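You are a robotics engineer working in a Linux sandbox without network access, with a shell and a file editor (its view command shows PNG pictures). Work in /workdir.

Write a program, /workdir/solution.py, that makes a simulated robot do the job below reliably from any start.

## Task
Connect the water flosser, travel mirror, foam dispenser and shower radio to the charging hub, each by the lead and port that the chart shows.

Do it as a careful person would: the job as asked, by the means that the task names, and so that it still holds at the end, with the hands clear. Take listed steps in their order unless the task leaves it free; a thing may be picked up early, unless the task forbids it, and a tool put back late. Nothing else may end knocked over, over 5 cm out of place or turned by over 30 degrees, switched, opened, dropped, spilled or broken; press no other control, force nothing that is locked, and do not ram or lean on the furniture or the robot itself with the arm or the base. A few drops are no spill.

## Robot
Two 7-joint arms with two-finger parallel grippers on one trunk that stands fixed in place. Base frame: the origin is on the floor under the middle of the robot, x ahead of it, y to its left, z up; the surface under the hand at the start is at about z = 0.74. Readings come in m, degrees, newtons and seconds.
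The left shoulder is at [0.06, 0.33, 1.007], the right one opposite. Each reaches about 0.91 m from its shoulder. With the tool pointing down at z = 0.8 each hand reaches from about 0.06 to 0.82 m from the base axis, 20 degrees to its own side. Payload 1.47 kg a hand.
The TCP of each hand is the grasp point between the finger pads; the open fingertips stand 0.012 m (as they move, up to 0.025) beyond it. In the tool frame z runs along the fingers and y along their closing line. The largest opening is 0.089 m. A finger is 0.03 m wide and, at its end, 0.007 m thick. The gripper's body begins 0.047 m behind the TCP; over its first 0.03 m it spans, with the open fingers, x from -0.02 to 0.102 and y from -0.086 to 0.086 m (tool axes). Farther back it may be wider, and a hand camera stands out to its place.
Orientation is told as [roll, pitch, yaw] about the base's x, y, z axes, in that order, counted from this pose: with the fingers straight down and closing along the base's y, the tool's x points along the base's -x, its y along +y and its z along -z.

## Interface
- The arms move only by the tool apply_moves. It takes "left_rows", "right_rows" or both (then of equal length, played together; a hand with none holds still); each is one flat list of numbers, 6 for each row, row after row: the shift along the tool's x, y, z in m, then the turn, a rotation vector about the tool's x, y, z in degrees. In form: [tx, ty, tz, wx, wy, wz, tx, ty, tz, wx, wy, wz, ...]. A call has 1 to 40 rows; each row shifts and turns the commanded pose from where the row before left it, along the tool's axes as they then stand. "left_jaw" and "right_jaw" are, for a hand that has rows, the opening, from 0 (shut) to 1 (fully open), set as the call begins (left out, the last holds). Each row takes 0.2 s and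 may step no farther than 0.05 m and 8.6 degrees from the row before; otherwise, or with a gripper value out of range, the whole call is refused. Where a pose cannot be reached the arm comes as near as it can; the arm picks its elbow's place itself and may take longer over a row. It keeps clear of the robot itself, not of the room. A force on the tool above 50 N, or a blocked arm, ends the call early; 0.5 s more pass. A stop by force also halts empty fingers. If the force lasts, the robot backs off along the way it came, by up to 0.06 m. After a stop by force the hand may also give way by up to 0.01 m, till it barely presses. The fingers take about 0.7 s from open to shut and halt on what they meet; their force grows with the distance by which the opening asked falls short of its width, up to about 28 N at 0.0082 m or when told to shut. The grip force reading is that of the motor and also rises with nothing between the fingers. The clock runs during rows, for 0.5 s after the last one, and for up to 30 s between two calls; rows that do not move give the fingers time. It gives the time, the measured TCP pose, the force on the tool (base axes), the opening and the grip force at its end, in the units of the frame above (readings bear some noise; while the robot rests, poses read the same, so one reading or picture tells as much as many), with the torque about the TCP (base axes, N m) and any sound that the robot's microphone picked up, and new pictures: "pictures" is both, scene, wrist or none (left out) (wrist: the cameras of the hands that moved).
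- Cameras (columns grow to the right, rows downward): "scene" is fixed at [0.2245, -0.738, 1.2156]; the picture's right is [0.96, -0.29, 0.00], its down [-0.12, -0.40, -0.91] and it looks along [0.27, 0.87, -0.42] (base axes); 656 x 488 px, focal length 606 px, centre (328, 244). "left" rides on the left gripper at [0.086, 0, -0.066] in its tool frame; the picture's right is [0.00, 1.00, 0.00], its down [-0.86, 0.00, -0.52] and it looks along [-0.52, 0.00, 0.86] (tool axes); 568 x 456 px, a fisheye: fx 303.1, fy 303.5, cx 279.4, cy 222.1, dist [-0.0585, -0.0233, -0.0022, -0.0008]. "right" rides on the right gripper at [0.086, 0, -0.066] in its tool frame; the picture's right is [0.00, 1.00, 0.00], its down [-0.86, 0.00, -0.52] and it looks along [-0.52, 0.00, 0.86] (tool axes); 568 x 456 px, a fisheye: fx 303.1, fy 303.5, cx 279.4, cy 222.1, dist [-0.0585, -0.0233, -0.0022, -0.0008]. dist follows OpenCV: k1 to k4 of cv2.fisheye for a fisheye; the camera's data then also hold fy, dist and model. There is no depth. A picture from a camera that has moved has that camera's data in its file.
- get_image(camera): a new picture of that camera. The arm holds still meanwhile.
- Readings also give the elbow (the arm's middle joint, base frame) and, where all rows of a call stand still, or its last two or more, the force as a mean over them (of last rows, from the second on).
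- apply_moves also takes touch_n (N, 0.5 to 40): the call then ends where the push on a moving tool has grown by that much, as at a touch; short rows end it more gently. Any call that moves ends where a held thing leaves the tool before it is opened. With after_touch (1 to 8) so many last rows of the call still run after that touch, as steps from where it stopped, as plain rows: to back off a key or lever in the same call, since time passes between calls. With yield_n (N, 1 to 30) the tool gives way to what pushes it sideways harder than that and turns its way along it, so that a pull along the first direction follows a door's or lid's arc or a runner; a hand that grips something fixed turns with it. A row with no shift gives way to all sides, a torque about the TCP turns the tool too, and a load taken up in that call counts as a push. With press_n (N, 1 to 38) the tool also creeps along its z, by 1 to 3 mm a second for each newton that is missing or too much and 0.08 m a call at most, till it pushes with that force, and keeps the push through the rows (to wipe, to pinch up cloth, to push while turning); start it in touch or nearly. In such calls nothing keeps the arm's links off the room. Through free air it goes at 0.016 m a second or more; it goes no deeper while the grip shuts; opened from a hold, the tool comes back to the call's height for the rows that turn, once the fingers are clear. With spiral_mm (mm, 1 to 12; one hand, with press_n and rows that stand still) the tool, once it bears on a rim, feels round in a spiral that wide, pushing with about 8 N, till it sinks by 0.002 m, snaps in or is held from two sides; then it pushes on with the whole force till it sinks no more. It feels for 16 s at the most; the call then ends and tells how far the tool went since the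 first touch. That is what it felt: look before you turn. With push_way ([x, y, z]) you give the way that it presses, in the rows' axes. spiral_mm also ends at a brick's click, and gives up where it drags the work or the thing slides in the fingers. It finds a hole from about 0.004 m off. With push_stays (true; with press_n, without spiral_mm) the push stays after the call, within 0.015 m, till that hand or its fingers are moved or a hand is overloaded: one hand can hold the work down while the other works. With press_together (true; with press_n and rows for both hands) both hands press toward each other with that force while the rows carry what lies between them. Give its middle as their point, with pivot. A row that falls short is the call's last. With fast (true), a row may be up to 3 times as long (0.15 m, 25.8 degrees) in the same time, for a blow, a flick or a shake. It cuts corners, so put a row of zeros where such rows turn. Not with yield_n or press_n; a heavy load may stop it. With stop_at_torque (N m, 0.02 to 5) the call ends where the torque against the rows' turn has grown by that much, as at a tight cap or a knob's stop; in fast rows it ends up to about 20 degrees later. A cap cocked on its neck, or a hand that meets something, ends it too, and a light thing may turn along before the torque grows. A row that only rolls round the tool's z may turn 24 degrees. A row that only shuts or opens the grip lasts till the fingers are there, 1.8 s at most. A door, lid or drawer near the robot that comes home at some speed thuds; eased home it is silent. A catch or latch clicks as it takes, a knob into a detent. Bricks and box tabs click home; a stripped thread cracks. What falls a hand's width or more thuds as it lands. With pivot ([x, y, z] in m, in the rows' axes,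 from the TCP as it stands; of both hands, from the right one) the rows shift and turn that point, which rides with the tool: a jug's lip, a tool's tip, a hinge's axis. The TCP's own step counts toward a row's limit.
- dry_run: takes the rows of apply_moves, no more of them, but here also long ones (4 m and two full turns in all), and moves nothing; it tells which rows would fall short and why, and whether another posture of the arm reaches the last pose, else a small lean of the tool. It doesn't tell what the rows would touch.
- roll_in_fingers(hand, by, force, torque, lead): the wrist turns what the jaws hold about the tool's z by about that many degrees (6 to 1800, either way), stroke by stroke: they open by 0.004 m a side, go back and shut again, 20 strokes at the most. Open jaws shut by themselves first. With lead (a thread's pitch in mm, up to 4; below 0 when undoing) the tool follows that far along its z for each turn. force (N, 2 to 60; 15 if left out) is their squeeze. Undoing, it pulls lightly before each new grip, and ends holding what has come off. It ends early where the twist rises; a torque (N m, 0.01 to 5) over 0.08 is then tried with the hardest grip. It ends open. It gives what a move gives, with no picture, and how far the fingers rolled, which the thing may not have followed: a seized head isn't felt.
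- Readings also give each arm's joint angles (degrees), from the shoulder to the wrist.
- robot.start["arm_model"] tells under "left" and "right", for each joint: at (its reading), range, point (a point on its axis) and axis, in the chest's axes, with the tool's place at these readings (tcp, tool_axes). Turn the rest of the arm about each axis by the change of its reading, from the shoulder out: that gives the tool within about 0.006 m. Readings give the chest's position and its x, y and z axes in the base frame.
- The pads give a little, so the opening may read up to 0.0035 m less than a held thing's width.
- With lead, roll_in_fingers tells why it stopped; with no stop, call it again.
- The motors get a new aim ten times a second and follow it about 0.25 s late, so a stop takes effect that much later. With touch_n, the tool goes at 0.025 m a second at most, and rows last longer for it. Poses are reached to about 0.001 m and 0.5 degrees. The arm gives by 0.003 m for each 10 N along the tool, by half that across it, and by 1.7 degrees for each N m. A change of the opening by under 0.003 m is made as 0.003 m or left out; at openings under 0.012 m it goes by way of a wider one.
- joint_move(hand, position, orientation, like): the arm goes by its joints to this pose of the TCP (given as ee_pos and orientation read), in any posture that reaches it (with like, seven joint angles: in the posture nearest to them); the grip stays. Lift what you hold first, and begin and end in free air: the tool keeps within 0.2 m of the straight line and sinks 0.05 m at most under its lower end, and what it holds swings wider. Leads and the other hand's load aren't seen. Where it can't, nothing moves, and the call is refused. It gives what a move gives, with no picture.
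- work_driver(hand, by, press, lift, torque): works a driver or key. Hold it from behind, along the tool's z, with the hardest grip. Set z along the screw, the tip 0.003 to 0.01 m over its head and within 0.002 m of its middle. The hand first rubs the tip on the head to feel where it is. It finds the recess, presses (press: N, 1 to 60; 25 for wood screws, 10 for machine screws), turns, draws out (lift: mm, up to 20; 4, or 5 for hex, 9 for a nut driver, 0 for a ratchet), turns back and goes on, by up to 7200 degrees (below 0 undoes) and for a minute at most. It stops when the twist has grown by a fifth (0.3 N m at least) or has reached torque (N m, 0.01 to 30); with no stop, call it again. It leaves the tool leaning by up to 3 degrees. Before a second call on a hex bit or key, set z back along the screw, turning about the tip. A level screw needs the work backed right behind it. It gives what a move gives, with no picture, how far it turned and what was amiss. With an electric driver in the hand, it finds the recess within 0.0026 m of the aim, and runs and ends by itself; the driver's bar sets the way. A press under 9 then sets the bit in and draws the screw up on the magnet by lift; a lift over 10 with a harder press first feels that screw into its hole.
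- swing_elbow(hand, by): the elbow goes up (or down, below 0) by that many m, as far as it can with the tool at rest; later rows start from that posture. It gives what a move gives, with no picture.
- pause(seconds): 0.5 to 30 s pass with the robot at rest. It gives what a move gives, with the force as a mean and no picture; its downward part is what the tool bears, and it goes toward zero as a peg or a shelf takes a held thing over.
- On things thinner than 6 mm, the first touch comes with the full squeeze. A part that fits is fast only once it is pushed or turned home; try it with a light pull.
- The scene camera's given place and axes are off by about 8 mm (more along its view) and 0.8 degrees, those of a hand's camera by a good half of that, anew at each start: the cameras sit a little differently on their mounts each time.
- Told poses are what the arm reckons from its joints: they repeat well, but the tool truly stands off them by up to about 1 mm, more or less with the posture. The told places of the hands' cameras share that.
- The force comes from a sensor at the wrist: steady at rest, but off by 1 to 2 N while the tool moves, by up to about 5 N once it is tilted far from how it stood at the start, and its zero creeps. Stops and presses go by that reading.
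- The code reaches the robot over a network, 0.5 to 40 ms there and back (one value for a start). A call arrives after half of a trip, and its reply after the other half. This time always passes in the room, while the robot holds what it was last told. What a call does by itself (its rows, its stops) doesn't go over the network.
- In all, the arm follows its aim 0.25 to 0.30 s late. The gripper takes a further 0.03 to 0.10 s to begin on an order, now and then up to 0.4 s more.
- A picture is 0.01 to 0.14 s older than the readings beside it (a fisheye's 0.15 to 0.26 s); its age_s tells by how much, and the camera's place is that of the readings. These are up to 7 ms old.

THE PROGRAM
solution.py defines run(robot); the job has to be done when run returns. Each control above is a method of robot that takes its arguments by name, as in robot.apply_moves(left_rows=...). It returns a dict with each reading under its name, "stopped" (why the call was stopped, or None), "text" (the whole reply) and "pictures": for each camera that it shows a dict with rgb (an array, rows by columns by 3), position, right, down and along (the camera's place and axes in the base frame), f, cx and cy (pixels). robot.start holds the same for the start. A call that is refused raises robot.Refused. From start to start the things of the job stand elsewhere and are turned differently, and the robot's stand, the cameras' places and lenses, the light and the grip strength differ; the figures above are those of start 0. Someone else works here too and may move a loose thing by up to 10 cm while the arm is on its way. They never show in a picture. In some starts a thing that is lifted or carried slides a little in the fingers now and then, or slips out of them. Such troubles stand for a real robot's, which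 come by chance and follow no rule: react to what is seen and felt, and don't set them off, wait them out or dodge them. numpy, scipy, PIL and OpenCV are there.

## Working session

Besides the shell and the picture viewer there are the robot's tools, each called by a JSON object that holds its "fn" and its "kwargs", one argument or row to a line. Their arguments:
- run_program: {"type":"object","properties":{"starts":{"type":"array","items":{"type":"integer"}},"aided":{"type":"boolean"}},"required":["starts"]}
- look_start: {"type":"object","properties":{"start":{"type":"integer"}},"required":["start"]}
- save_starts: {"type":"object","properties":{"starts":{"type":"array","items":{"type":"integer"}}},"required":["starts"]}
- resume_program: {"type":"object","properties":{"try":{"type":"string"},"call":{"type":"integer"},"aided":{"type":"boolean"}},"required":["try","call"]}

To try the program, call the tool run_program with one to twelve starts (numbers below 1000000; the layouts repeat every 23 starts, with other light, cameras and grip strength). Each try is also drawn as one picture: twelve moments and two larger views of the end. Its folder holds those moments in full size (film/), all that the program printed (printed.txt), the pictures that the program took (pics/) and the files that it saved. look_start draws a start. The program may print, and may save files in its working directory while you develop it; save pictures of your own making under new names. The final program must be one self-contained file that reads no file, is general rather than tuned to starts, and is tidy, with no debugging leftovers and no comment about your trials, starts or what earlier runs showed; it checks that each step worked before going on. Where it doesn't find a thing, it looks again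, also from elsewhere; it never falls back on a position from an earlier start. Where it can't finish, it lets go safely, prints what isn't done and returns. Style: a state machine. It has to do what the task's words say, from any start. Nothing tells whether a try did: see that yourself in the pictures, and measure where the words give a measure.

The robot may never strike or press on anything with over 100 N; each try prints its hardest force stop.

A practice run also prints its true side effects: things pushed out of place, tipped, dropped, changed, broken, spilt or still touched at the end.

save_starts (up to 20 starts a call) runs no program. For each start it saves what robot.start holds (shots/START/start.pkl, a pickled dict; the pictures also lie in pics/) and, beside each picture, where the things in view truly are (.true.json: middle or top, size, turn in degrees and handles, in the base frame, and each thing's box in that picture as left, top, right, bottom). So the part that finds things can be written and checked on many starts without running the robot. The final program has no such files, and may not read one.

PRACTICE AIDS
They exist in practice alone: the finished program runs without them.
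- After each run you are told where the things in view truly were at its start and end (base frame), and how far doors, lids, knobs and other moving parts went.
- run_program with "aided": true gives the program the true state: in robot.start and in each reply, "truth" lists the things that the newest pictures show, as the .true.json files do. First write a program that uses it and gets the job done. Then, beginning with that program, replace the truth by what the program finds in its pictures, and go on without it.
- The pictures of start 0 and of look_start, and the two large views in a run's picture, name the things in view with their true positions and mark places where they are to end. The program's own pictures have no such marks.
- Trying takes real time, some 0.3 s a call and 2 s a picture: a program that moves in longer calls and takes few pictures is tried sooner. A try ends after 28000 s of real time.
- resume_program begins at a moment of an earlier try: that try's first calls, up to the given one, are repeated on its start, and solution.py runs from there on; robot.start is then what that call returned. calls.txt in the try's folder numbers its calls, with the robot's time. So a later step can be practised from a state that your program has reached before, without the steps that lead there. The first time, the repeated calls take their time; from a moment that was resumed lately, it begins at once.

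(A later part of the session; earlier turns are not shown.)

```bash
cd /workdir; ls -la . dev runs | head -120
```

```text
.:
total 36
drwxr-xr-x  7 agent agent 4096 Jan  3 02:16 .
drwxr-xr-x 22 root  root  4096 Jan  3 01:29 ..
drwxr-xr-x  2 agent agent 4096 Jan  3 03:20 dev
drwxr-xr-x  2 agent agent 4096 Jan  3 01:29 pics
drwxr-xr-x 11 agent agent 4096 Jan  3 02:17 runs
drwxr-xr-x 34 agent agent 4096 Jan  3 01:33 shots
-rw-r--r--  1 agent agent 7460 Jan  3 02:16 solution.py
drwxr-xr-x  3 agent agent 4096 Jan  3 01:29 start0

dev:
total 20292
drwxr-xr-x 2 agent agent    4096 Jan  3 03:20 .
drwxr-xr-x 7 agent agent    4096 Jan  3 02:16 ..
-rw-r--r-- 1 agent agent 3440065 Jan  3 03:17 a.png
-rw-r--r-- 1 agent agent 1550664 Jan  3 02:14 b.png
-rw-r--r-- 1 agent agent    3708 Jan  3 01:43 cam0.py
-rw-r--r-- 1 agent agent    1337 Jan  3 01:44 f1.py
-rw-r--r-- 1 agent agent     748 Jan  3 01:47 f2.py
-rw-r--r-- 1 agent agent    1112 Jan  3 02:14 f3.py
-rw-r--r-- 1 agent agent    5051 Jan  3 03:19 fcal.py
-rw-r--r-- 1 agent agent     342 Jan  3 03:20 fingerP.pkl
-rw-r--r-- 1 agent agent    1557 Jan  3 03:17 kin.py
-rw-r--r-- 1 agent agent    3346 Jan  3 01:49 lib0.py
-rw-r--r-- 1 agent agent     371 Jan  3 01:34 m2.py
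-rw-r--r-- 1 agent agent     821 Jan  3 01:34 mont.py
-rw-r--r-- 1 agent agent 2882990 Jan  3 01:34 scene0.png
-rw-r--r-- 1 agent agent 2556349 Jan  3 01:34 scene1.png
-rw-r--r-- 1 agent agent 2894303 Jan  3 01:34 scene2.png
-rw-r--r-- 1 agent agent 2860705 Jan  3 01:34 scene3.png
-rw-r--r-- 1 agent agent    1141 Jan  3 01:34 truth.py
-rw-r--r-- 1 agent agent     682 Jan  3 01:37 view.py
-rw-r--r-- 1 agent agent     896 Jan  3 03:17 vl.py
-rw-r--r-- 1 agent agent 2248288 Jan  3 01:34 w0.png
-rw-r--r-- 1 agent agent 2262419 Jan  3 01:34 z.png

runs:
total 44
drwxr-xr-x 11 agent agent 4096 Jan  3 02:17 .
drwxr-xr-x  7 agent agent 4096 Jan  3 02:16 ..
drwxr-xr-x  4 agent agent 4096 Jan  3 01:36 003_start0
drwxr-xr-x  4 agent agent 4096 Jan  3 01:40 004_start0
drwxr-xr-x  4 agent agent 4096 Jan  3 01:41 004_start5
drwxr-xr-x  4 agent agent 4096 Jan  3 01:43 005_start0
drwxr-xr-x  4 agent agent 4096 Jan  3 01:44 005_start5
drwxr-xr-x  4 agent agent 4096 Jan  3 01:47 006_start0
drwxr-xr-x  4 agent agent 4096 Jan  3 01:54 007_start0
drwxr-xr-x  4 agent agent 4096 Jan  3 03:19 008_start1
drwxr-xr-x  4 agent agent 4096 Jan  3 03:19 008_start3
```

```bash
cd /workdir; cat dev/lib0.py; cat dev/cam0.py; cat dev/fcal.py
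```

```text
import numpy as np, pickle, os
from scipy.spatial.transform import Rotation as Rot
R0=np.diag([-1.,1.,-1.])
OUT=open('out.txt','a') if '/runs/' in os.getcwd() else None
def ori(roll=0,pitch=0,yaw=0): return Rot.from_euler('xyz',[roll,pitch,yaw],degrees=True).as_matrix()@R0
class Bot:
    def __init__(s,robot):
        s.r=robot; s.last=robot.start; s.log=[]
    def pose(s,h):
        return np.array(s.last[h+'_ee_pos']), ori(*s.last[h+'_orientation'])
    def rows(s,p0,Ra,p1,Rb,step=0.04,turn=7):
        w=Rot.from_matrix(Ra.T@Rb).as_rotvec()
        n=int(max(1,np.ceil(np.linalg.norm(p1-p0)/step),np.ceil(np.degrees(np.linalg.norm(w))/turn)))
        out=[]
        for k in range(n):
            Rk=Ra@Rot.from_rotvec(w*k/n).as_matrix()
            out.append(list(Rk.T@(p1-p0)/n)+list(np.degrees(w)/n))
        return out
    def call(s,h,rows,jaw=None,**kw):
        a={h+'_rows':[float(x) for r in rows for x in r]}
        if jaw is not None: a[h+'_jaw']=float(jaw)
        s.last=s.r.apply_moves(**a,**kw)
        return s.last
    def move(s,h,p,R=None,jaw=None,step=0.04,turn=7,still=4,**kw):
        p0,Ra=s.pose(h)
        if R is None: R=Ra
        rows=s.rows(p0,Ra,np.array(p,float),R,step,turn)+[[0]*6]*still
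        for k in range(0,len(rows),40): r=s.call(h,rows[k:k+40],jaw,**kw)
        return r
    def pic(s,c,tag=''):
        r=s.r.get_image(camera=c)
        s.log.append((tag,c,r,{k:v for k,v in s.last.items() if k not in('pictures',)}))
        return r
    def show(s,h,tag=''):
        l=s.last
        print(tag,'t',l['time'],l[h+'_ee_pos'],l[h+'_orientation'],'F',l[h+'_wrist_force'],'M',l[h+'_moment'],'w',l[h+'_gripper_width'],'g',l[h+'_grasp_force'],'stop',l['stopped'],[x for x in l['text'].split('\n') if not x.startswith(('left_','right_','chest','time','left joints','right joints'))],file=OUT,flush=True)
    def dump(s): pickle.dump(s.log,open('log.pkl','wb'))
Z=np.array([0,0,1.])
def uv(yaw):
    a=np.radians(yaw); return np.array([np.cos(a),np.sin(a),0]),np.array([-np.sin(a),np.cos(a),0])
class TB(Bot):
    def __init__(s,robot):
        Bot.__init__(s,robot); s.T={}; s.upd(robot.start)
    def upd(s,r):
        for t in r.get('truth',[]): s.T[t['name']]=t
    def look(s,h,tag=''): s.upd(s.pic(h,tag))
    def tell(s,*ns): print('     ',[(n,s.T[n]['centre'],s.T[n]['yaw']+90,s.T[n]['tilt']) for n in ns],file=OUT,flush=True)
    def go(s,h,p,R,**kw):
        s.move(h,p,R,still=1,**kw); kw.pop('jaw',None); s.move(h,p,R,still=1)
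    def push(s,h,n):
        t=s.T[n]; u,v=uv(t['yaw']+90); f=np.array(t['centre'])-0.05*u; f[2]=0.74+0.028+0.0203
        R=ori(0,-15,0); X=np.array([1.,0,0])
        s.move(h,f-0.033*X+0.05*Z,R,jaw=0,still=0); s.move(h,f-0.033*X,R,still=0)
        s.call(h,[[0]*6]*20,press_n=12,push_way=[float(x) for x in R.T@X]); s.show(h,'push')
        p,_=s.pose(h); s.move(h,p-0.02*X+0.03*Z,R); s.look(h,'pushed'); s.tell(n)
        return p[0]+0.021
    def grasp(s,h,n):
        t=s.T[n]; u,v=uv(t['yaw']+90); c=np.array(t['centre']); g=c-0.010*u; g[2]=0.769; R=ori(0,-15,t['yaw']+90)
        s.move(h,g+0.05*Z,R,jaw=0.33,still=0); s.go(h,g+0.005*Z,R); s.move(h,g,R,still=1); s.show(h,'down')
        s.call(h,[[0]*6]*4,jaw=0); s.show(h,'grip'); s.look(h,'grip'); s.tell(n)
        p,R=s.pose(h); s.move(h,p+0.023*Z,R); s.look(h,'lift'); s.tell(n)
        return p[2]
import numpy as np, cv2, pickle
from scipy.spatial.transform import Rotation as Rot
from scipy.optimize import least_squares
from lib0 import ori
class Cam:
    def __init__(s,p,d=None):
        s.rgb=p['rgb']; s.R=np.array([p['right'],p['down'],p['along']],float).T
        u,_,vt=np.linalg.svd(s.R); s.R=u@vt
        s.p=np.array(p['position'],float); s.f=np.array([p['f'],p.get('fy',p['f'])]); s.c=np.array([p['cx'],p['cy']]); s.k=np.array(p['dist']) if 'dist' in p else None
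        if d is not None:
            s.p=s.p+s.R@d[:3]; s.R=s.R@Rot.from_rotvec(d[3:6]).as_matrix()
    def proj(s,X):
        q=(np.asarray(X,float)-s.p)@s.R
        if s.k is None: return q[...,:2]/q[...,2:]*s.f+s.c
        r=np.hypot(q[...,0],q[...,1])+1e-12; t=np.arctan2(r,q[...,2]); t2=t*t; k=s.k
        td=t*(1+t2*(k[0]+t2*(k[1]+t2*(k[2]+t2*k[3]))))
        return q[...,:2]*(td/r)[...,None]*s.f+s.c
    def cray(s,uv):
        m=(np.asarray(uv,float)-s.c)/s.f
        if s.k is None:
            q=np.concatenate([m,np.ones(m.shape[:-1]+(1,))],-1); return q/np.linalg.norm(q,axis=-1,keepdims=True)
        td=np.linalg.norm(m,axis=-1)+1e-12; t=td.copy(); k=s.k
        for _ in range(12):
            t2=t*t; t=td/(1+t2*(k[0]+t2*(k[1]+t2*(k[2]+t2*k[3]))))
        return np.concatenate([m*(np.sin(t)/td)[...,None],np.cos(t)[...,None]],-1)
    def ray(s,uv): return s.cray(uv)@s.R.T
    def plane(s,uv,p0,n):
        r=s.ray(uv); t=((np.asarray(p0)-s.p)@n)/(r@n); return s.p+r*t[...,None]
    def warp(s,o,a,b,na,nb):
        X=o+np.arange(na)[None,:,None]*a+np.arange(nb)[:,None,None]*b
        uv=s.proj(X).astype(np.float32)
        return cv2.remap(s.rgb,uv[...,0],uv[...,1],cv2.INTER_CUBIC)
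def ba(pics,verbose=True):
    sift=cv2.SIFT_create(contrastThreshold=0.01); F=[]
    for p in pics:
        g=cv2.cvtColor(p['rgb'],cv2.COLOR_RGB2GRAY)
        g=cv2.resize(g,None,fx=2,fy=2,interpolation=cv2.INTER_CUBIC)
        k,d=sift.detectAndCompute(g,None); uv=(np.array([x.pt for x in k])-0.25+0.5)/2-0.5
        F.append((uv,d))
    C=[Cam(p) for p in pics]; M=[]
    bf=cv2.BFMatcher()
    for i in range(len(pics)):
        for j in range(i+1,len(pics)):
            if not 0.015<np.linalg.norm(C[i].p-C[j].p)<0.2: continue
            for m,n in bf.knnMatch(F[i][1],F[j][1],k=2):
                if m.distance<0.6*n.distance and np.linalg.norm(F[i][0][m.queryIdx]-F[j][0][m.trainIdx])>4: M.append((i,j,*F[i][0][m.queryIdx],*F[j][0][m.trainIdx]))
    M=np.array(M); I=M[:,0].astype(int); J=M[:,1].astype(int)
    R=np.array([c.R for c in C]); P=np.array([c.p for c in C])
    def res(d,off=0):
        a=C[0].cray(M[:,2:4]+off); b=C[0].cray(M[:,4:6]+off)
        Rd=R@Rot.from_rotvec(d[3:6]).as_matrix(); Pd=P+R@d[:3]
        A=np.einsum('nij,nj->ni',Rd[I],a); B=np.einsum('nij,nj->ni',Rd[J],b); t=Pd[J]-Pd[I]
        n1=np.cross(t,A); n2=np.cross(t,B)
        return np.sum(n1*B,1)/np.sqrt(np.sum(n1**2,1)+np.sum(n2**2,1))*300
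    d=np.zeros(6)
    for fs in [3,1,0.3]:
        o=least_squares(res,d,loss='cauchy',f_scale=fs,x_scale=0.01); d=o.x
    r=res(d); ok=abs(r)<1
    if verbose: print(len(M),ok.sum(),'rms',r[ok].std().round(3),'t mm',(d[:3]*1000).round(2),'deg',np.degrees(d[3:]).round(3))
    return d
if __name__=='__main__':
  for run in __import__('sys').argv[1:]:
    L=pickle.load(open(f'/workdir/runs/{run}/log.pkl','rb'))
    D={}
    for h in ['right','left']:
        for n in sorted(set(t for t,c,r,l in L if c==h and t not in('jaw','ov'))):
            print(run,h,n,end=' '); ba([r['pictures'][h] for t,c,r,l in L if c==h and t==n])
        print('all',end=' '); D[h]=ba([r['pictures'][h] for t,c,r,l in L if c==h and t!='jaw'])
    pickle.dump(D,open(f'/workdir/runs/{run}/ba.pkl','wb'))
from cam0 import *
from scipy import ndimage as ndi
import glob,sys,os
P0=dict(XN=.016,YO=.0069,ZP=.0008,XP=.0147,XC=.008,YC=.012,ZC=.012,Z1=.012,Z2=.0243,YI=0.0)
def edges(w,P):
    h=w/2; zt=P['Z1'] if w>.06 else P['Z2']; E=[]
    E.append(([P['XN'],h+.003,zt],[P['XN'],h+.0058,zt],[0,0,1],5))
    E.append(([P['XN'],h+P['YO'],zt-.002],[P['XN'],h+P['YO'],zt-.013],[0,1,0],10))
    E.append(([.011,h+P['YI'],zt-P['ZP']],[-.011,h+P['YI'],zt-P['ZP']],[0,0,1],16))
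    E.append(([-P['XP'],h+P['YI'],zt-.005],[-P['XP'],h+P['YI'],zt-.033],[-1,0,0],20))
    if w<.06:
        E.append(([P['XC'],h+P['YC'],zt-P['ZC']-.003],[P['XC'],h+P['YC'],zt-P['ZC']-.016],[0,1,0],10))
        E.append(([P['XC'],h+P['YC']-.001,zt-P['ZC']],[P['XC'],h+P['YC']-.002,zt-P['ZC']],[0,0,1],2))
    A=[];T=[];O=[]
    for s in (1,-1):
        m=np.array([1,s,1])
        for a,b,o,n in E:
            a=np.array(a)*m;b=np.array(b)*m
            A+=list(np.linspace(a,b,n)); T+=[(b-a)/np.linalg.norm(b-a)]*n; O+=[np.array(o)*m]*n
    return np.array(A),np.array(T),np.array(O)
def toolpic(r,l,h):
    p=dict(r['pictures'][h]); a=np.radians(31.0)
    t=np.array(l[h+'_ee_pos']); R=ori(*l[h+'_orientation'])
    p['position']=R.T@(p['position']-t)
    for k in ('right','down','along'): p[k]=R.T@p[k]
    return p
def measure(p,w,d,P,reach):
    C=Cam(p,d); A,T,O=edges(w,P); a=C.proj(A); t=C.proj(A+1e-4*T)-a; t/=np.linalg.norm(t,axis=1)[:,None]
    n=np.c_[-t[:,1],t[:,0]]; n*=np.sign(np.sum(n*(C.proj(A+1e-4*O)-a),1))[:,None]
    g=ndi.gaussian_filter(p['rgb'].mean(2),0.8); s=np.arange(-reach,reach+.01,.25)
    q=a[:,None]+s[None,:,None]*n[:,None]
    pr=ndi.map_coordinates(g,[q[...,1],q[...,0]],order=3); gr=np.gradient(pr,axis=1)
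    k=np.clip(gr.argmax(1),1,len(s)-2); i=np.arange(len(k)); y0,y1,y2=gr[i,k-1],gr[i,k],gr[i,k+1]
    off=s[k]+.25*np.clip(.5*(y0-y2)/(y0-2*y1+y2-1e-9),-1,1)
    return a+off[:,None]*n,n,y1>0.4*np.median(y1)
def coarse(ps,P):
    best=None
    G=[ndi.gaussian_filter(p['rgb'].mean(2),1.5) for p,w in ps]
    def score(t):
        sc=0
        for (p,w),g in zip(ps,G):
            C=Cam(p,np.r_[t,0,0,0]); A,T,O=edges(w,P); a=C.proj(A); t_=C.proj(A+1e-4*T)-a; t_/=np.linalg.norm(t_,axis=1)[:,None]
            n=np.c_[-t_[:,1],t_[:,0]]; n*=np.sign(np.sum(n*(C.proj(A+1e-4*O)-a),1))[:,None]
            f=lambda q: ndi.map_coordinates(g,[q[:,1],q[:,0]],order=1)
            sc+=np.mean(f(a+3*n)-f(a-3*n))
        return sc
    t=np.zeros(3)
    for st,rng in ((.003,3),(.001,2)):
        cand=[t+st*np.array([i,j,k*1.5]) for i in range(-rng,rng+1) for j in range(-rng,rng+1) for k in range(-rng-1,rng+2)]
        t=max(cand,key=score)
    return np.r_[t,0,0,0]
def resid(ps,M,d,P,bias):
    out=[]
    for (p,w),(e,n,ok) in zip(ps,M):
        out.append((np.sum((Cam(p,d).proj(edges(w,P)[0])-e)*n,1)+bias)*ok)
    return np.concatenate(out)
SIG=np.r_[[.003,.003,.007],[np.radians(.3)]*3]
def fit(ps,P,d=None):
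    if d is None: d=coarse(ps,P)
    b=0
    for reach in (4,2,2):
        M=[measure(p,w,d,P,reach) for p,w in ps]
        o=least_squares(lambda x: np.r_[resid(ps,M,x[:6],P,x[6])/.3,x[:6]/SIG,x[6]/.3],np.r_[d,b],loss='soft_l1',x_scale=np.r_[SIG,1]); d=o.x[:6]; b=o.x[6]
    return d,b,M
if __name__=='__main__':
    S=[]
    for run in sys.argv[1:]:
        L=pickle.load(open(f'/workdir/runs/{run}/log.pkl','rb'))
        if not os.path.exists(f'/workdir/runs/{run}/ba.pkl'):
            D={h:ba([r['pictures'][h] for t,c,r,l in L if c==h and t.split()[0] in('ov','near','done','face','ov0','row')]) for h in ('left','right')}
            pickle.dump(D,open(f'/workdir/runs/{run}/ba.pkl','wb'))
        D=pickle.load(open(f'/workdir/runs/{run}/ba.pkl','rb'))
        for h in ('left','right'):
            J=[(r,l) for t,c,r,l in L if t in('jaw','cal') and c==h]
            J=[J[0],J[2] if len(J)>2 else J[1]]
            S.append((run,h,[(toolpic(r,l,h),l[h+'_gripper_width']) for r,l in J],D[h]))
    P=dict(P0); keys=list(P); ds=[None]*len(S)
    for it in range(3):
        F=[fit(s[2],P,d) for s,d in zip(S,ds)]
        def res(x):
            Q=dict(zip(keys,x[:len(keys)])); out=[(x[:len(keys)]-np.array([P0[k] for k in keys]))/np.array([.0005,.001,.001,.001,.005,.003,.005,.0005,.0005,.0002])]
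            for i,(s,f) in enumerate(zip(S,F)):
                y=x[len(keys)+7*i:][:7]; out+=[resid(s[2],f[2],y[:6],Q,y[6])/.4,(y[:6]-s[3])/np.r_[[.0005]*3,[np.radians(.12)]*3],[y[6]/.3]]
            return np.concatenate(out)
        o=least_squares(res,np.r_[[P[k] for k in keys],np.concatenate([np.r_[f[0],f[1]] for f in F])],loss='soft_l1',x_scale='jac',max_nfev=12)
        P=dict(zip(keys,o.x[:len(keys)])); ds=[o.x[len(keys)+7*i:][:6] for i in range(len(S))]
        print({k:round(v*1000,2) for k,v in P.items()})
    for s in S:
        d,b,M=fit(s[2],P); r=resid(s[2],M,d,P,b)
        print(s[0],s[1].ljust(5),(d[:3]*1000).round(1),np.degrees(d[3:]).round(2),'diff',((d-s[3])[:3]*1000).round(1),np.degrees((d-s[3])[3:]).round(2),'bias %.2f med %.2f'%(b,np.median(abs(r))))
    pickle.dump(P,open('fingerP.pkl','wb'))
```

```bash
cd /workdir; cat solution.py | sed -n '/^def run/,$p'; cat dev/kin.py dev/vl.py dev/mont.py dev/truth.py
```

```text
def run(robot):
    t0=time.time()
    b=TB(robot)
    try: job(b)
    finally:
        print('real',time.time()-t0,file=OUT,flush=True); b.dump()
def job(b):
    cur=[None]
    def park(h):
        p,R=b.pose(h)
        if p[2]<0.9: b.move(h,[p[0]-0.03,p[1],0.92],R,still=0)
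        b.move(h,[0.33,SG[h]*0.45,1.05],ori(0,-10,0),still=0)
    def use(h):
        if cur[0]!=h: park(OT[h])
        cur[0]=h
    for h in SG:
        b.move(h,[0.36,SG[h]*0.45,1.10],ori(0,-45,0)); b.look(h,'cal')
        b.call(h,[[0]*6]*4,jaw=0.4); b.look(h,'cal')
    for h in SG:
        b.move(h,[0.46,SG[h]*0.17,1.0],ori(0,0,0),jaw=1); b.look(h,'ov0')
    hub=b.T['charging hub']['centre']
    h='left' if hub[1]>0 else 'right'; use(h)
    b.move(h,[hub[0]-0.15,hub[1]+0.0,1.0],ori(0,-45,0)); b.look(h,'chart')
    b.move(h,[hub[0]-0.15,hub[1]+0.0,1.0],ori(0,-20,0)); b.look(h,'row')
    def face(n):
        t=b.T[n]; u,v=uv(t['yaw']+90); f=np.array(t['centre'])-0.05*u; f[2]=0.768; return f,t['yaw']+90
    order=['charging hub']+(['travel mirror','water flosser','foam dispenser','shower radio'] if h=='left' else ['foam dispenser','shower radio','travel mirror','water flosser'])
    R=ori(0,-15,0)
    for n in order:
        f,yaw=face(n)
        if n!='charging hub': h='left' if n in('travel mirror','water flosser') else 'right'
        use(h)
        b.move(h,f-0.065*X+0.075*Z,R,jaw=0.6); b.look(h,'face '+n); b.tell(n); f,yaw=face(n)
        b.move(h,f-0.036*X+0.017*Z,R,still=0)
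        b.call(h,[[0]*6]*15,press_n=20,push_way=[float(x) for x in R.T@X]); b.show(h,'push')
        p,_=b.pose(h); b.move(h,p-0.02*X,R,still=0); b.move(h,p-0.045*X+0.058*Z,R); b.look(h,'face '+n); b.tell(n)
    for col,dev,port in CH:
        for kind in ('flat','round'):
            n=f'{col} {kind} plug'; tgt='charging hub' if kind=='flat' else dev
            off=(2.5-port)*0.036 if kind=='flat' else 0
            for attempt in range(2):
                f,yaw=face(tgt); c=np.array(b.T[n]['centre'])
                d={h:max(np.hypot(q[0]-0.06,q[1]-SG[h]*0.33) for q in (c,f+[0,off,0])) for h in SG}
                h=min(d,key=d.get); use(h); print('==',n,h,file=OUT)
                b.move(h,[f[0]-0.17,c[1],0.93],ori(0,0,0),jaw=0.33); b.look(h,'ov')
                t=b.T[n]; u,v=uv(t['yaw']+90); c=np.array(t['centre']); g=c-0.010*u; g[2]=0.769; R=ori(0,-15,t['yaw']+90)
                b.move(h,g+0.07*Z,R); b.look(h,'near '+n); b.tell(n)
                t=b.T[n]; u,v=uv(t['yaw']+90); c=np.array(t['centre']); g=c-0.010*u; g[2]=0.769; R=ori(0,-15,t['yaw']+90)
                b.move(h,g+0.015*Z,R,still=1); b.move(h,g+0.005*Z,R,still=0)
                b.move(h,g-0.005*Z,R,touch_n=3,step=0.001,still=0); b.last['stopped']=b.last['stopped'] and 'touch'; b.last['text']=''; b.show(h,'down')
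                b.call(h,[list(R.T@Z*0.0008)+[0,0,0]]); b.call(h,[[0]*6]*3,jaw=0); b.show(h,'grip'); b.look(h,'grip '+n); b.tell(n)
                p,R=b.pose(h); zg=p[2]; b.move(h,p+0.045*Z,R); b.look(h,'lift '+n); b.tell(n)
                f,yaw=face(tgt); u,v=uv(yaw); q=f+off*v; q[2]=zg+0.028-(0.005 if kind=='flat' else 0.006); R=ori(0,-15,yaw)
                b.move(h,q-0.06*u+0.022*Z,R,step=0.025); b.show(h,'carried'); b.look(h,'carried '+n); b.tell(n)
                if b.last[h+'_gripper_width']<0.008:
                    b.move(h,q-0.07*u+0.08*Z,R,jaw=0.33); b.look(h,'lost'); continue
                b.go(h,q-0.038*u,R,step=0.02); b.show(h,'front'); b.look(h,'front '+n); b.tell(n,tgt)
                b.call(h,[[0]*6]*5,press_n=30,spiral_mm=4,push_way=[float(x) for x in R.T@u]); b.show(h,'press'); b.look(h,'pressed '+n); b.tell(n,tgt)
                b.call(h,[[0]*6]*2,jaw=0.29 if kind=='flat' else 0.25); p,_=b.pose(h)
                b.move(h,p+0.02*Z-0.003*u,R,still=0); b.move(h,p+0.06*Z-0.02*u,R); b.look(h,'done '+n); b.tell(n)
                if b.T[n]['centre'][2]>0.76: break
    park(h)
import numpy as np, pickle
from scipy.spatial.transform import Rotation as Rot
from lib0 import ori
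class Kin:
    def __init__(s,start,h):
        m=start['arm_model'][h]; s.at=np.radians(m['at']); s.lim=np.radians(m['range']); s.pt=np.array(m['point'])+start['chest position']; s.ax=np.array(m['axis']); s.ax/=np.linalg.norm(s.ax,axis=1)[:,None]
        s.tcp=np.array(m['tcp'])+start['chest position']; s.R=np.array(m['tool_axes']).T
    def fk(s,q):
        R=np.eye(3); t=np.zeros(3); P=[];A=[]
        Rs=Rot.from_rotvec(s.ax*(q-s.at)[:,None]).as_matrix()
        for i in range(7):
            P.append(R@s.pt[i]+t); A.append(R@s.ax[i])
            t=t+R@(s.pt[i]-Rs[i]@s.pt[i]); R=R@Rs[i]
        return R@s.tcp+t,R@s.R,np.array(P),np.array(A)
    def swing(s,q,sg):
        p,R,P,A=s.fk(q); a=P[4]-P[0]; a/=np.linalg.norm(a); e=P[3]-P[0]; up=np.array([0,0,1.])-a[2]*a; up/=np.linalg.norm(up); out=np.cross(up,a)*sg
        return np.degrees(np.arctan2(e@out,e@up))
if __name__=='__main__':
    st=pickle.load(open('/workdir/shots/3/start.pkl','rb')); K={h:Kin(st,h) for h in ('left','right')}
    L=pickle.load(open('/workdir/runs/008_start3/log.pkl','rb'))
    for t,c,r,l in L:
        if t.split()[0] in('grip','lift','pressed','done','carried'): continue
        q=np.radians(l[c+'_joint angles']); p,R,P,A=K[c].fk(q)
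        print(t[:14].ljust(14),c[0],np.round(l[c+'_ee_pos'],2),int(l[c+'_orientation'][2]),np.round(np.degrees(q)).astype(int),'sw %.0f'%K[c].swing(q,1 if c=='left' else -1),'err %.1f'%(1000*np.linalg.norm(p-l[c+'_ee_pos'])))
import sys, pickle, glob, cv2, numpy as np
from mont import *
# vl.py run out cols scale tagprefix[:k]...
run,out,cols,sc=sys.argv[1],sys.argv[2],int(sys.argv[3]),float(sys.argv[4])
L=pickle.load(open(glob.glob(f'/workdir/runs/{run}*')[0]+'/log.pkl','rb')); ims=[]; crop=None; gam=1
for n in sys.argv[5:]:
    if n.startswith('crop='): crop=[int(x) for x in n[5:].split(',')]; continue
    if n.startswith('gam='): gam=float(n[4:]); continue
    tag,_,k=n.partition(':'); S=[e for e in L if e[0].startswith(tag)]
    if k: S=[S[int(i)] for i in k.split(',')]
    for t,c,r,l in S:
        im=r['pictures'][c]['rgb']
        if crop: im=im[crop[1]:crop[3],crop[0]:crop[2]]
        im=cv2.resize((255*(im/255.)**gam).astype(np.uint8),None,fx=sc,fy=sc,interpolation=cv2.INTER_CUBIC)
        cv2.putText(im,t,(5,20),0,0.6,(255,255,0),1); ims.append(im)
save(f'/workdir/dev/{out}.png',mont(ims,cols))
import pickle, sys, numpy as np, cv2
def load(i): return pickle.load(open(f'/workdir/shots/{i}/start.pkl','rb'))
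def mont(ims, cols):
    h=max(i.shape[0] for i in ims); w=max(i.shape[1] for i in ims)
    rows=(len(ims)+cols-1)//cols
    M=np.zeros((rows*h,cols*w,3),np.uint8)
    for k,i in enumerate(ims):
        if i.ndim==2: i=np.dstack([i]*3)
        M[k//cols*h:k//cols*h+i.shape[0],k%cols*w:k%cols*w+i.shape[1]]=i
    return M
def save(name,rgb): cv2.imwrite(name,np.ascontiguousarray(rgb[...,::-1]) if rgb.ndim==3 else rgb)
if __name__=='__main__':
    for g in range(4):
        ims=[]
        for i in range(g*6,g*6+6):
            im=load(i)['pictures']['scene']['rgb'].copy()
            cv2.putText(im,str(i),(10,30),0,1,(255,255,0),2); ims.append(im)
        save(f'/workdir/dev/scene{g}.png',mont(ims,3))
import json, pickle, numpy as np, os
def truth(i):
    d={}
    for j in [i+23,i]:
      if not os.path.exists(f'/workdir/shots/{j}'): continue
      if j!=i: continue
      for c in ['scene','left','right']:
        for t in json.load(open(f'/workdir/shots/{j}/pics/000_{c}.true.json'))['things']:
            d[t['name']]=t
    return d
if __name__=='__main__':
    for i in range(26):
        d=truth(i); s=pickle.load(open(f'/workdir/shots/{i}/start.pkl','rb'))
        print(i,'L',s['left_ee_pos'],'R',s['right_ee_pos'], 'chest', s['chest position'])
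        print('   ',' | '.join(f"{n.split()[-1][:5]} {d[n]['centre'][0]:.3f} {d[n]['centre'][1]:.3f} {d[n]['yaw']+90:.0f} {d[n]['foot_top_z'][0]}" if n in d else n+'?' for n in ['water flosser','travel mirror','charging hub','foam dispenser','shower radio']))
        print('   ',' | '.join(f"{c[0]}{k[0]} {d[n]['centre'][0]:.3f} {d[n]['centre'][1]:.3f} {d[n]['yaw']+90:.0f}" if n in d else n+'?' for c in ['red','blue','green','orange'] for k in ['flat','round'] for n in [f'{c} {k} plug']))
    print(set(k for i in range(25) for k in truth(i)))
    print(truth(3)['water flosser'])
```

```bash
cd /workdir/dev; python truth.py | head -90; python vl.py 008_start3 out 3 1 ov:0,1,2,3,4,5
```

```text
0 L [0.4182, 0.1993, 1.0357] R [0.4423, -0.1354, 0.9972] chest [-0.0, -0.0, 1.0071]
    water flosser? | mirro 0.669 0.225 0 0.74 | hub 0.645 0.043 -4 0.74 | dispe 0.667 -0.106 3 0.74 | radio 0.655 -0.229 -11 0.74
    rf 0.471 0.227 -18 | rr 0.503 0.326 -18 | bf 0.527 0.121 -8 | br 0.542 0.224 -8 | gf 0.519 -0.023 30 | gr 0.572 -0.113 30 | of 0.515 -0.179 -20 | or 0.482 -0.279 -19
1 L [0.3996, 0.2333, 1.0763] R [0.4511, -0.1055, 1.029] chest [-0.0, 0.0001, 1.007]
    water flosser? | travel mirror? | hub 0.767 0.054 0 0.74 | dispe 0.765 -0.127 -4 0.74 | radio 0.749 -0.265 -6 0.74
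    rf 0.646 0.282 36 | rr 0.585 0.367 36 | bf 0.661 0.066 19 | br 0.627 0.165 19 | gf 0.614 -0.003 10 | gr 0.640 -0.104 14 | of 0.565 -0.051 -9 | or 0.551 -0.154 -8
2 L [0.3887, 0.0467, 1.1007] R [0.4375, -0.2495, 1.0384] chest [-0.0001, -0.0001, 1.0071]
    water flosser? | mirro 0.701 0.069 7 0.74 | hub 0.719 -0.100 0 0.74 | dispe 0.710 -0.266 -7 0.74 | radio 0.703 -0.421 -13 0.74
    rf 0.559 0.128 16 | rr 0.532 0.229 16 | bf 0.603 -0.077 39 | br 0.535 0.003 40 | gf 0.575 -0.137 -17 | gr 0.542 -0.235 -18 | of 0.563 -0.300 21 | or 0.601 -0.397 21
3 L [0.4603, 0.2738, 1.0313] R [0.3704, -0.1271, 1.0876] chest [0.0003, 0.0, 1.007]
    floss 0.655 0.351 8 0.74 | mirro 0.650 0.216 -2 0.74 | hub 0.669 0.050 0 0.74 | dispe 0.667 -0.093 -2 0.74 | shower radio?
    rf 0.510 0.316 -26 | rr 0.555 0.409 -26 | bf 0.452 0.046 -31 | br 0.506 0.134 -31 | gf 0.538 -0.022 0 | gr 0.539 -0.127 0 | of 0.456 -0.070 3 | or 0.462 -0.174 3
4 L [0.486, 0.253, 0.9994] R [0.3752, -0.1107, 1.07] chest [0.0001, 0.0001, 1.007]
    floss 0.749 0.371 2 0.74 | mirro 0.766 0.242 4 0.74 | hub 0.749 0.059 3 0.74 | foam dispenser? | shower radio?
    rf 0.627 0.288 -11 | rr 0.647 0.390 -11 | bf 0.555 0.045 -32 | br 0.610 0.134 -32 | gf 0.645 0.052 2 | gr 0.649 -0.052 2 | of 0.642 -0.138 -36 | or 0.581 -0.222 -36
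5 L [0.3798, 0.0954, 1.0903] R [0.4068, -0.2205, 1.0376] chest [-0.0, -0.0, 1.0071]
    water flosser? | travel mirror? | hub 0.705 -0.054 3 0.74 | dispe 0.697 -0.227 10 0.74 | radio 0.711 -0.358 8 0.74
    rf 0.528 0.175 4 | rr 0.522 0.279 4 | bf 0.597 -0.040 -5 | br 0.607 0.064 -5 | gf 0.593 -0.091 -20 | gr 0.558 -0.189 -20 | of 0.590 -0.305 2 | or 0.594 -0.409 2
6 L [0.4384, 0.2502, 1.0184] R [0.4483, -0.1139, 1.0494] chest [0.0001, -0.0, 1.0069]
    floss 0.716 0.392 -3 0.74 | mirro 0.717 0.261 3 0.74 | charging hub? | dispe 0.694 -0.050 3 0.74 | radio 0.699 -0.191 1 0.74
    rf 0.545 0.342 -9 | rr 0.562 0.444 -9 | bf 0.525 0.031 -29 | br 0.576 0.121 -29 | gf 0.600 0.034 -5 | gr 0.592 -0.070 -5 | of 0.571 -0.105 5 | or 0.580 -0.209 5
7 L [0.4601, 0.243, 1.0221] R [0.44, -0.1436, 1.0322] chest [-0.0001, -0.0001, 1.0069]
    floss 0.663 0.303 2 0.74 | mirro 0.651 0.178 -4 0.74 | charging hub? | dispe 0.658 -0.164 5 0.74 | radio 0.658 -0.296 6 0.74
    rf 0.515 0.236 -17 | rr 0.546 0.336 -17 | bf 0.527 0.007 8 | br 0.513 0.110 8 | gf 0.556 -0.063 -5 | gr 0.538 -0.161 -10 | of 0.512 -0.212 -18 | or 0.488 -0.308 -21
8 L [0.4425, 0.1355, 1.0385] R [0.3963, -0.2388, 1.0773] chest [0.0001, 0.0001, 1.0073]
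    floss 0.712 0.205 5 0.74 | mirro 0.703 0.076 2 0.74 | hub 0.711 -0.098 -2 0.74 | dispe 0.705 -0.246 -5 0.74 | shower radio?
    rf 0.549 0.119 -27 | rr 0.596 0.212 -27 | bf 0.586 -0.027 5 | br 0.577 0.077 5 | gf 0.573 -0.169 -13 | gr 0.549 -0.271 -13 | of 0.479 -0.318 27 | or 0.527 -0.410 27
9 L [0.4511, 0.1037, 1.0157] R [0.4269, -0.1778, 1.0644] chest [0.0001, 0.0, 1.0067]
    floss 0.760 0.257 -3 0.74 | mirro 0.758 0.116 9 0.74 | hub 0.758 -0.043 2 0.74 | dispe 0.768 -0.214 2 0.74 | shower radio?
    rf 0.577 0.061 -18 | rr 0.610 0.160 -18 | bf 0.665 -0.039 8 | br 0.651 0.064 8 | gf 0.662 -0.130 -18 | gr 0.630 -0.229 -18 | of 0.578 -0.275 -6 | or 0.567 -0.379 -6
10 L [0.329, 0.6265, 1.0049] R [0.4475, -0.1184, 1.0532] chest [0.0001, -0.0002, 1.007]
    water flosser? | travel mirror? | hub 0.746 0.043 0 0.74 | dispe 0.751 -0.138 -2 0.74 | radio 0.755 -0.263 3 0.74
    rf 0.596 0.253 -5 | rr 0.606 0.357 -5 | bf 0.619 0.073 -3 | br 0.624 0.177 -3 | gf 0.646 -0.008 -15 | gr 0.618 -0.108 -15 | of 0.633 -0.205 11 | or 0.654 -0.307 11
11 L [0.4309, 0.3155, 1.038] R [0.3769, -0.1072, 1.092] chest [-0.0, -0.0001, 1.007]
    floss 0.762 0.413 -2 0.74 | mirro 0.761 0.258 -1 0.74 | charging hub? | foam dispenser? | shower radio?
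    rf 0.561 0.319 -36 | rr 0.623 0.402 -36 | bf 0.643 0.135 16 | br 0.611 0.235 12 | gf 0.587 0.174 -9 | gr 0.572 0.070 -4 | of 0.654 -0.143 -34 | or 0.596 -0.229 -34
12 L [0.3765, 0.1072, 1.0997] R [0.3554, -0.1647, 1.1042] chest [0.0001, 0.0, 1.0068]
    water flosser? | travel mirror? | charging hub? | foam dispenser? | shower radio?
    rf 0.624 0.205 18 | rr 0.591 0.303 18 | bf 0.626 -0.043 22 | br 0.587 0.053 22 | gf 0.616 -0.129 26 | gr 0.663 -0.222 26 | of 0.613 -0.284 27 | or 0.660 -0.376 27
13 L [0.3805, 0.0923, 1.1008] R [0.412, -0.2103, 1.0499] chest [-0.0, 0.0001, 1.007]
    water flosser? | travel mirror? | charging hub? | dispe 0.757 -0.196 -1 0.74 | shower radio?
    rf 0.613 0.157 23 | rr 0.572 0.253 23 | bf 0.623 -0.024 5 | br 0.612 0.079 6 | gf 0.646 0.020 -7 | gr 0.632 -0.084 -7 | of 0.652 -0.323 11 | or 0.673 -0.425 11
14 L [0.3623, 0.2882, 1.092] R [0.4899, -0.0799, 1.0742] chest [-0.0, -0.0, 1.007]
    water flosser? | mirro 0.663 0.277 2 0.74 | hub 0.657 0.103 -6 0.74 | dispe 0.648 -0.062 6 0.74 | radio 0.669 -0.210 0 0.74
    rf 0.455 0.299 -25 | rr 0.500 0.393 -25 | bf 0.478 0.126 -12 | br 0.500 0.227 -12 | gf 0.511 0.028 6 | gr 0.522 -0.075 6 | of 0.566 -0.148 -6 | or 0.555 -0.252 -6
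15 L [0.4277, 0.1765, 1.045] R [0.3996, -0.2339, 1.0625] chest [0.0001, -0.0, 1.0071]
    floss 0.645 0.262 -1 0.74 | mirro 0.660 0.130 10 0.74 | charging hub? | dispe 0.655 -0.204 6 0.74 | radio 0.659 -0.332 5 0.74
    rf 0.544 0.136 16 | rr 0.514 0.236 16 | bf 0.534 -0.007 17 | br 0.504 0.093 17 | gf 0.539 -0.115 -10 | gr 0.522 -0.218 -10 | of 0.412 -0.244 26 | or 0.459 -0.337 26
16 L [0.4356, 0.1554, 1.0586] R [0.4325, -0.1671, 1.0592] chest [0.0002, -0.0001, 1.0071]
    floss 0.708 0.297 1 0.74 | mirro 0.708 0.154 -5 0.74 | charging hub? | dispe 0.708 -0.156 6 0.74 | radio 0.690 -0.318 0 0.74
    rf 0.535 0.110 -13 | rr 0.559 0.211 -13 | bf 0.597 0.057 0 | br 0.596 0.161 0 | gf 0.563 -0.069 10 | gr 0.581 -0.171 10 | of 0.509 -0.178 37 | or 0.572 -0.260 37
17 L [0.4495, 0.11, 1.0552] R [0.4195, -0.1962, 1.0322] chest [0.0, -0.0002, 1.0069]
    floss 0.648 0.268 6 0.74 | mirro 0.664 0.125 -2 0.74 | hub 0.651 -0.041 8 0.74 | dispe 0.664 -0.211 -1 0.74 | shower radio?
    rf 0.519 0.202 12 | rr 0.498 0.304 14 | bf 0.508 0.016 -23 | br 0.550 0.111 -21 | gf 0.528 -0.111 21 | gr 0.565 -0.208 21 | of 0.470 -0.249 -30 | or 0.418 -0.339 -30
18 L [0.4358, 0.1563, 1.06] R [0.4024, -0.2284, 1.1045] chest [-0.0, -0.0, 1.0069]
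    floss 0.707 0.260 3 0.74 | mirro 0.712 0.096 2 0.74 | charging hub? | dispe 0.701 -0.222 -2 0.74 | shower radio?
    rf 0.602 0.127 2 | rr 0.598 0.231 2 | bf 0.603 -0.047 13 | br 0.579 0.054 13 | gf 0.554 -0.111 11 | gr 0.573 -0.213 11 | of 0.589 -0.262 -10 | or 0.571 -0.365 -10
19 L [0.4081, 0.2182, 1.0341] R [0.4892, -0.0922, 1.0646] chest [-0.0, 0.0001, 1.0071]
    water flosser? | mirro 0.719 0.275 0 0.74 | hub 0.713 0.106 1 0.74 | dispe 0.693 -0.053 2 0.74 | radio 0.705 -0.190 -3 0.74
    rf 0.593 0.367 -11 | rr 0.614 0.469 -11 | bf 0.537 0.004 -23 | br 0.580 0.110 -22 | gf 0.535 0.094 29 | gr 0.574 -0.042 14 | of 0.555 -0.153 7 | or 0.569 -0.257 7
20 L [0.4868, 0.2197, 0.9993] R [0.414, -0.2072, 1.0809] chest [0.0001, -0.0, 1.0072]
    floss 0.718 0.298 1 0.74 | mirro 0.703 0.165 7 0.74 | hub 0.711 -0.010 -5 0.74 | dispe 0.704 -0.161 4 0.74 | shower radio?
    rf 0.569 0.254 -16 | rr 0.598 0.354 -16 | bf 0.546 0.039 -18 | br 0.578 0.138 -18 | gf 0.554 -0.028 16 | gr 0.584 -0.128 16 | of 0.515 -0.120 14 | or 0.540 -0.221 14
21 L [0.352, 0.1718, 1.102] R [0.4356, -0.1569, 1.0518] chest [0.0001, -0.0001, 1.007]
    water flosser? | travel mirror? | charging hub? | dispe 0.769 -0.125 0 0.74 | radio 0.758 -0.258 1 0.74
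    rf 0.648 0.170 1 | rr 0.648 0.274 1 | bf 0.623 -0.027 1 | br 0.621 0.076 3 | gf 0.594 0.025 -1 | gr 0.591 -0.079 -2 | of 0.672 -0.131 -20 | or 0.636 -0.228 -20
22 L [0.3788, 0.0991, 1.062] R [0.4201, -0.2874, 1.0309] chest [0.0002, 0.0, 1.0069]
    water flosser? | travel mirror? | charging hub? | dispe 0.760 -0.280 4 0.74 | radio 0.745 -0.416 -5 0.74
    rf 0.645 0.113 15 | rr 0.617 0.213 15 | bf 0.641 -0.187 3 | br 0.634 -0.084 4 | gf 0.607 -0.123 5 | gr 0.607 -0.227 2 | of 0.588 -0.303 18 | or 0.621 -0.402 18
23 L [0.4109, 0.2125, 1.0853] R [0.4277, -0.1773, 1.0661] chest [-0.0, -0.0, 1.007]
    floss 0.664 0.344 -1 0.74 | mirro 0.669 0.225 0 0.74 | charging hub? | dispe 0.667 -0.106 3 0.74 | radio 0.655 -0.230 -11 0.74
    rf 0.471 0.227 -18 | rr 0.503 0.326 -18 | bf 0.527 0.121 -8 | br 0.542 0.224 -8 | gf 0.519 -0.023 30 | gr 0.572 -0.113 30 | of 0.515 -0.179 -20 | or 0.482 -0.279 -19
24 L [0.4604, 0.2406, 1.0577] R [0.4379, -0.149, 1.0488] chest [0.0, -0.0001, 1.007]
    floss 0.745 0.347 7 0.74 | mirro 0.763 0.212 -2 0.74 | charging hub? | dispe 0.765 -0.127 -4 0.74 | radio 0.749 -0.265 -6 0.74
    rf 0.646 0.282 36 | rr 0.585 0.367 36 | bf 0.661 0.066 19 | br 0.627 0.165 19 | gf 0.614 -0.003 10 | gr 0.640 -0.104 14 | of 0.565 -0.051 -9 | or 0.551 -0.154 -8
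25 L [0.383, 0.0821, 1.0645] R [0.4452, -0.3561, 1.0535] chest [-0.0001, -0.0001, 1.0071]
    floss 0.698 0.210 5 0.74 | mirro 0.701 0.069 7 0.74 | charging hub? | dispe 0.710 -0.266 -7 0.74 | radio 0.703 -0.421 -13 0.74
    rf 0.559 0.129 16 | rr 0.532 0.229 16 | bf 0.603 -0.076 39 | br 0.535 0.003 40 | gf 0.575 -0.137 -17 | gr 0.542 -0.235 -18 | of 0.563 -0.300 21 | or 0.601 -0.397 21
{'green flat plug', 'orange round plug', 'charging hub', 'red flat plug', 'blue round plug', 'green round plug', 'green lead', 'shower radio', 'water flosser', 'foam dispenser', 'red lead', 'orange flat plug', 'blue flat plug', 'red round plug', 'travel mirror', 'orange lead', 'blue lead'}
{'name': 'water flosser', 'centre': [0.655, 0.351, 0.835], 'size': [0.09, 0.1, 0.189], 'yaw': -82.0, 'tilt': 0, 'foot_top_z': [0.74, 0.929], 'box': [462, 247, 532, 352]}
```

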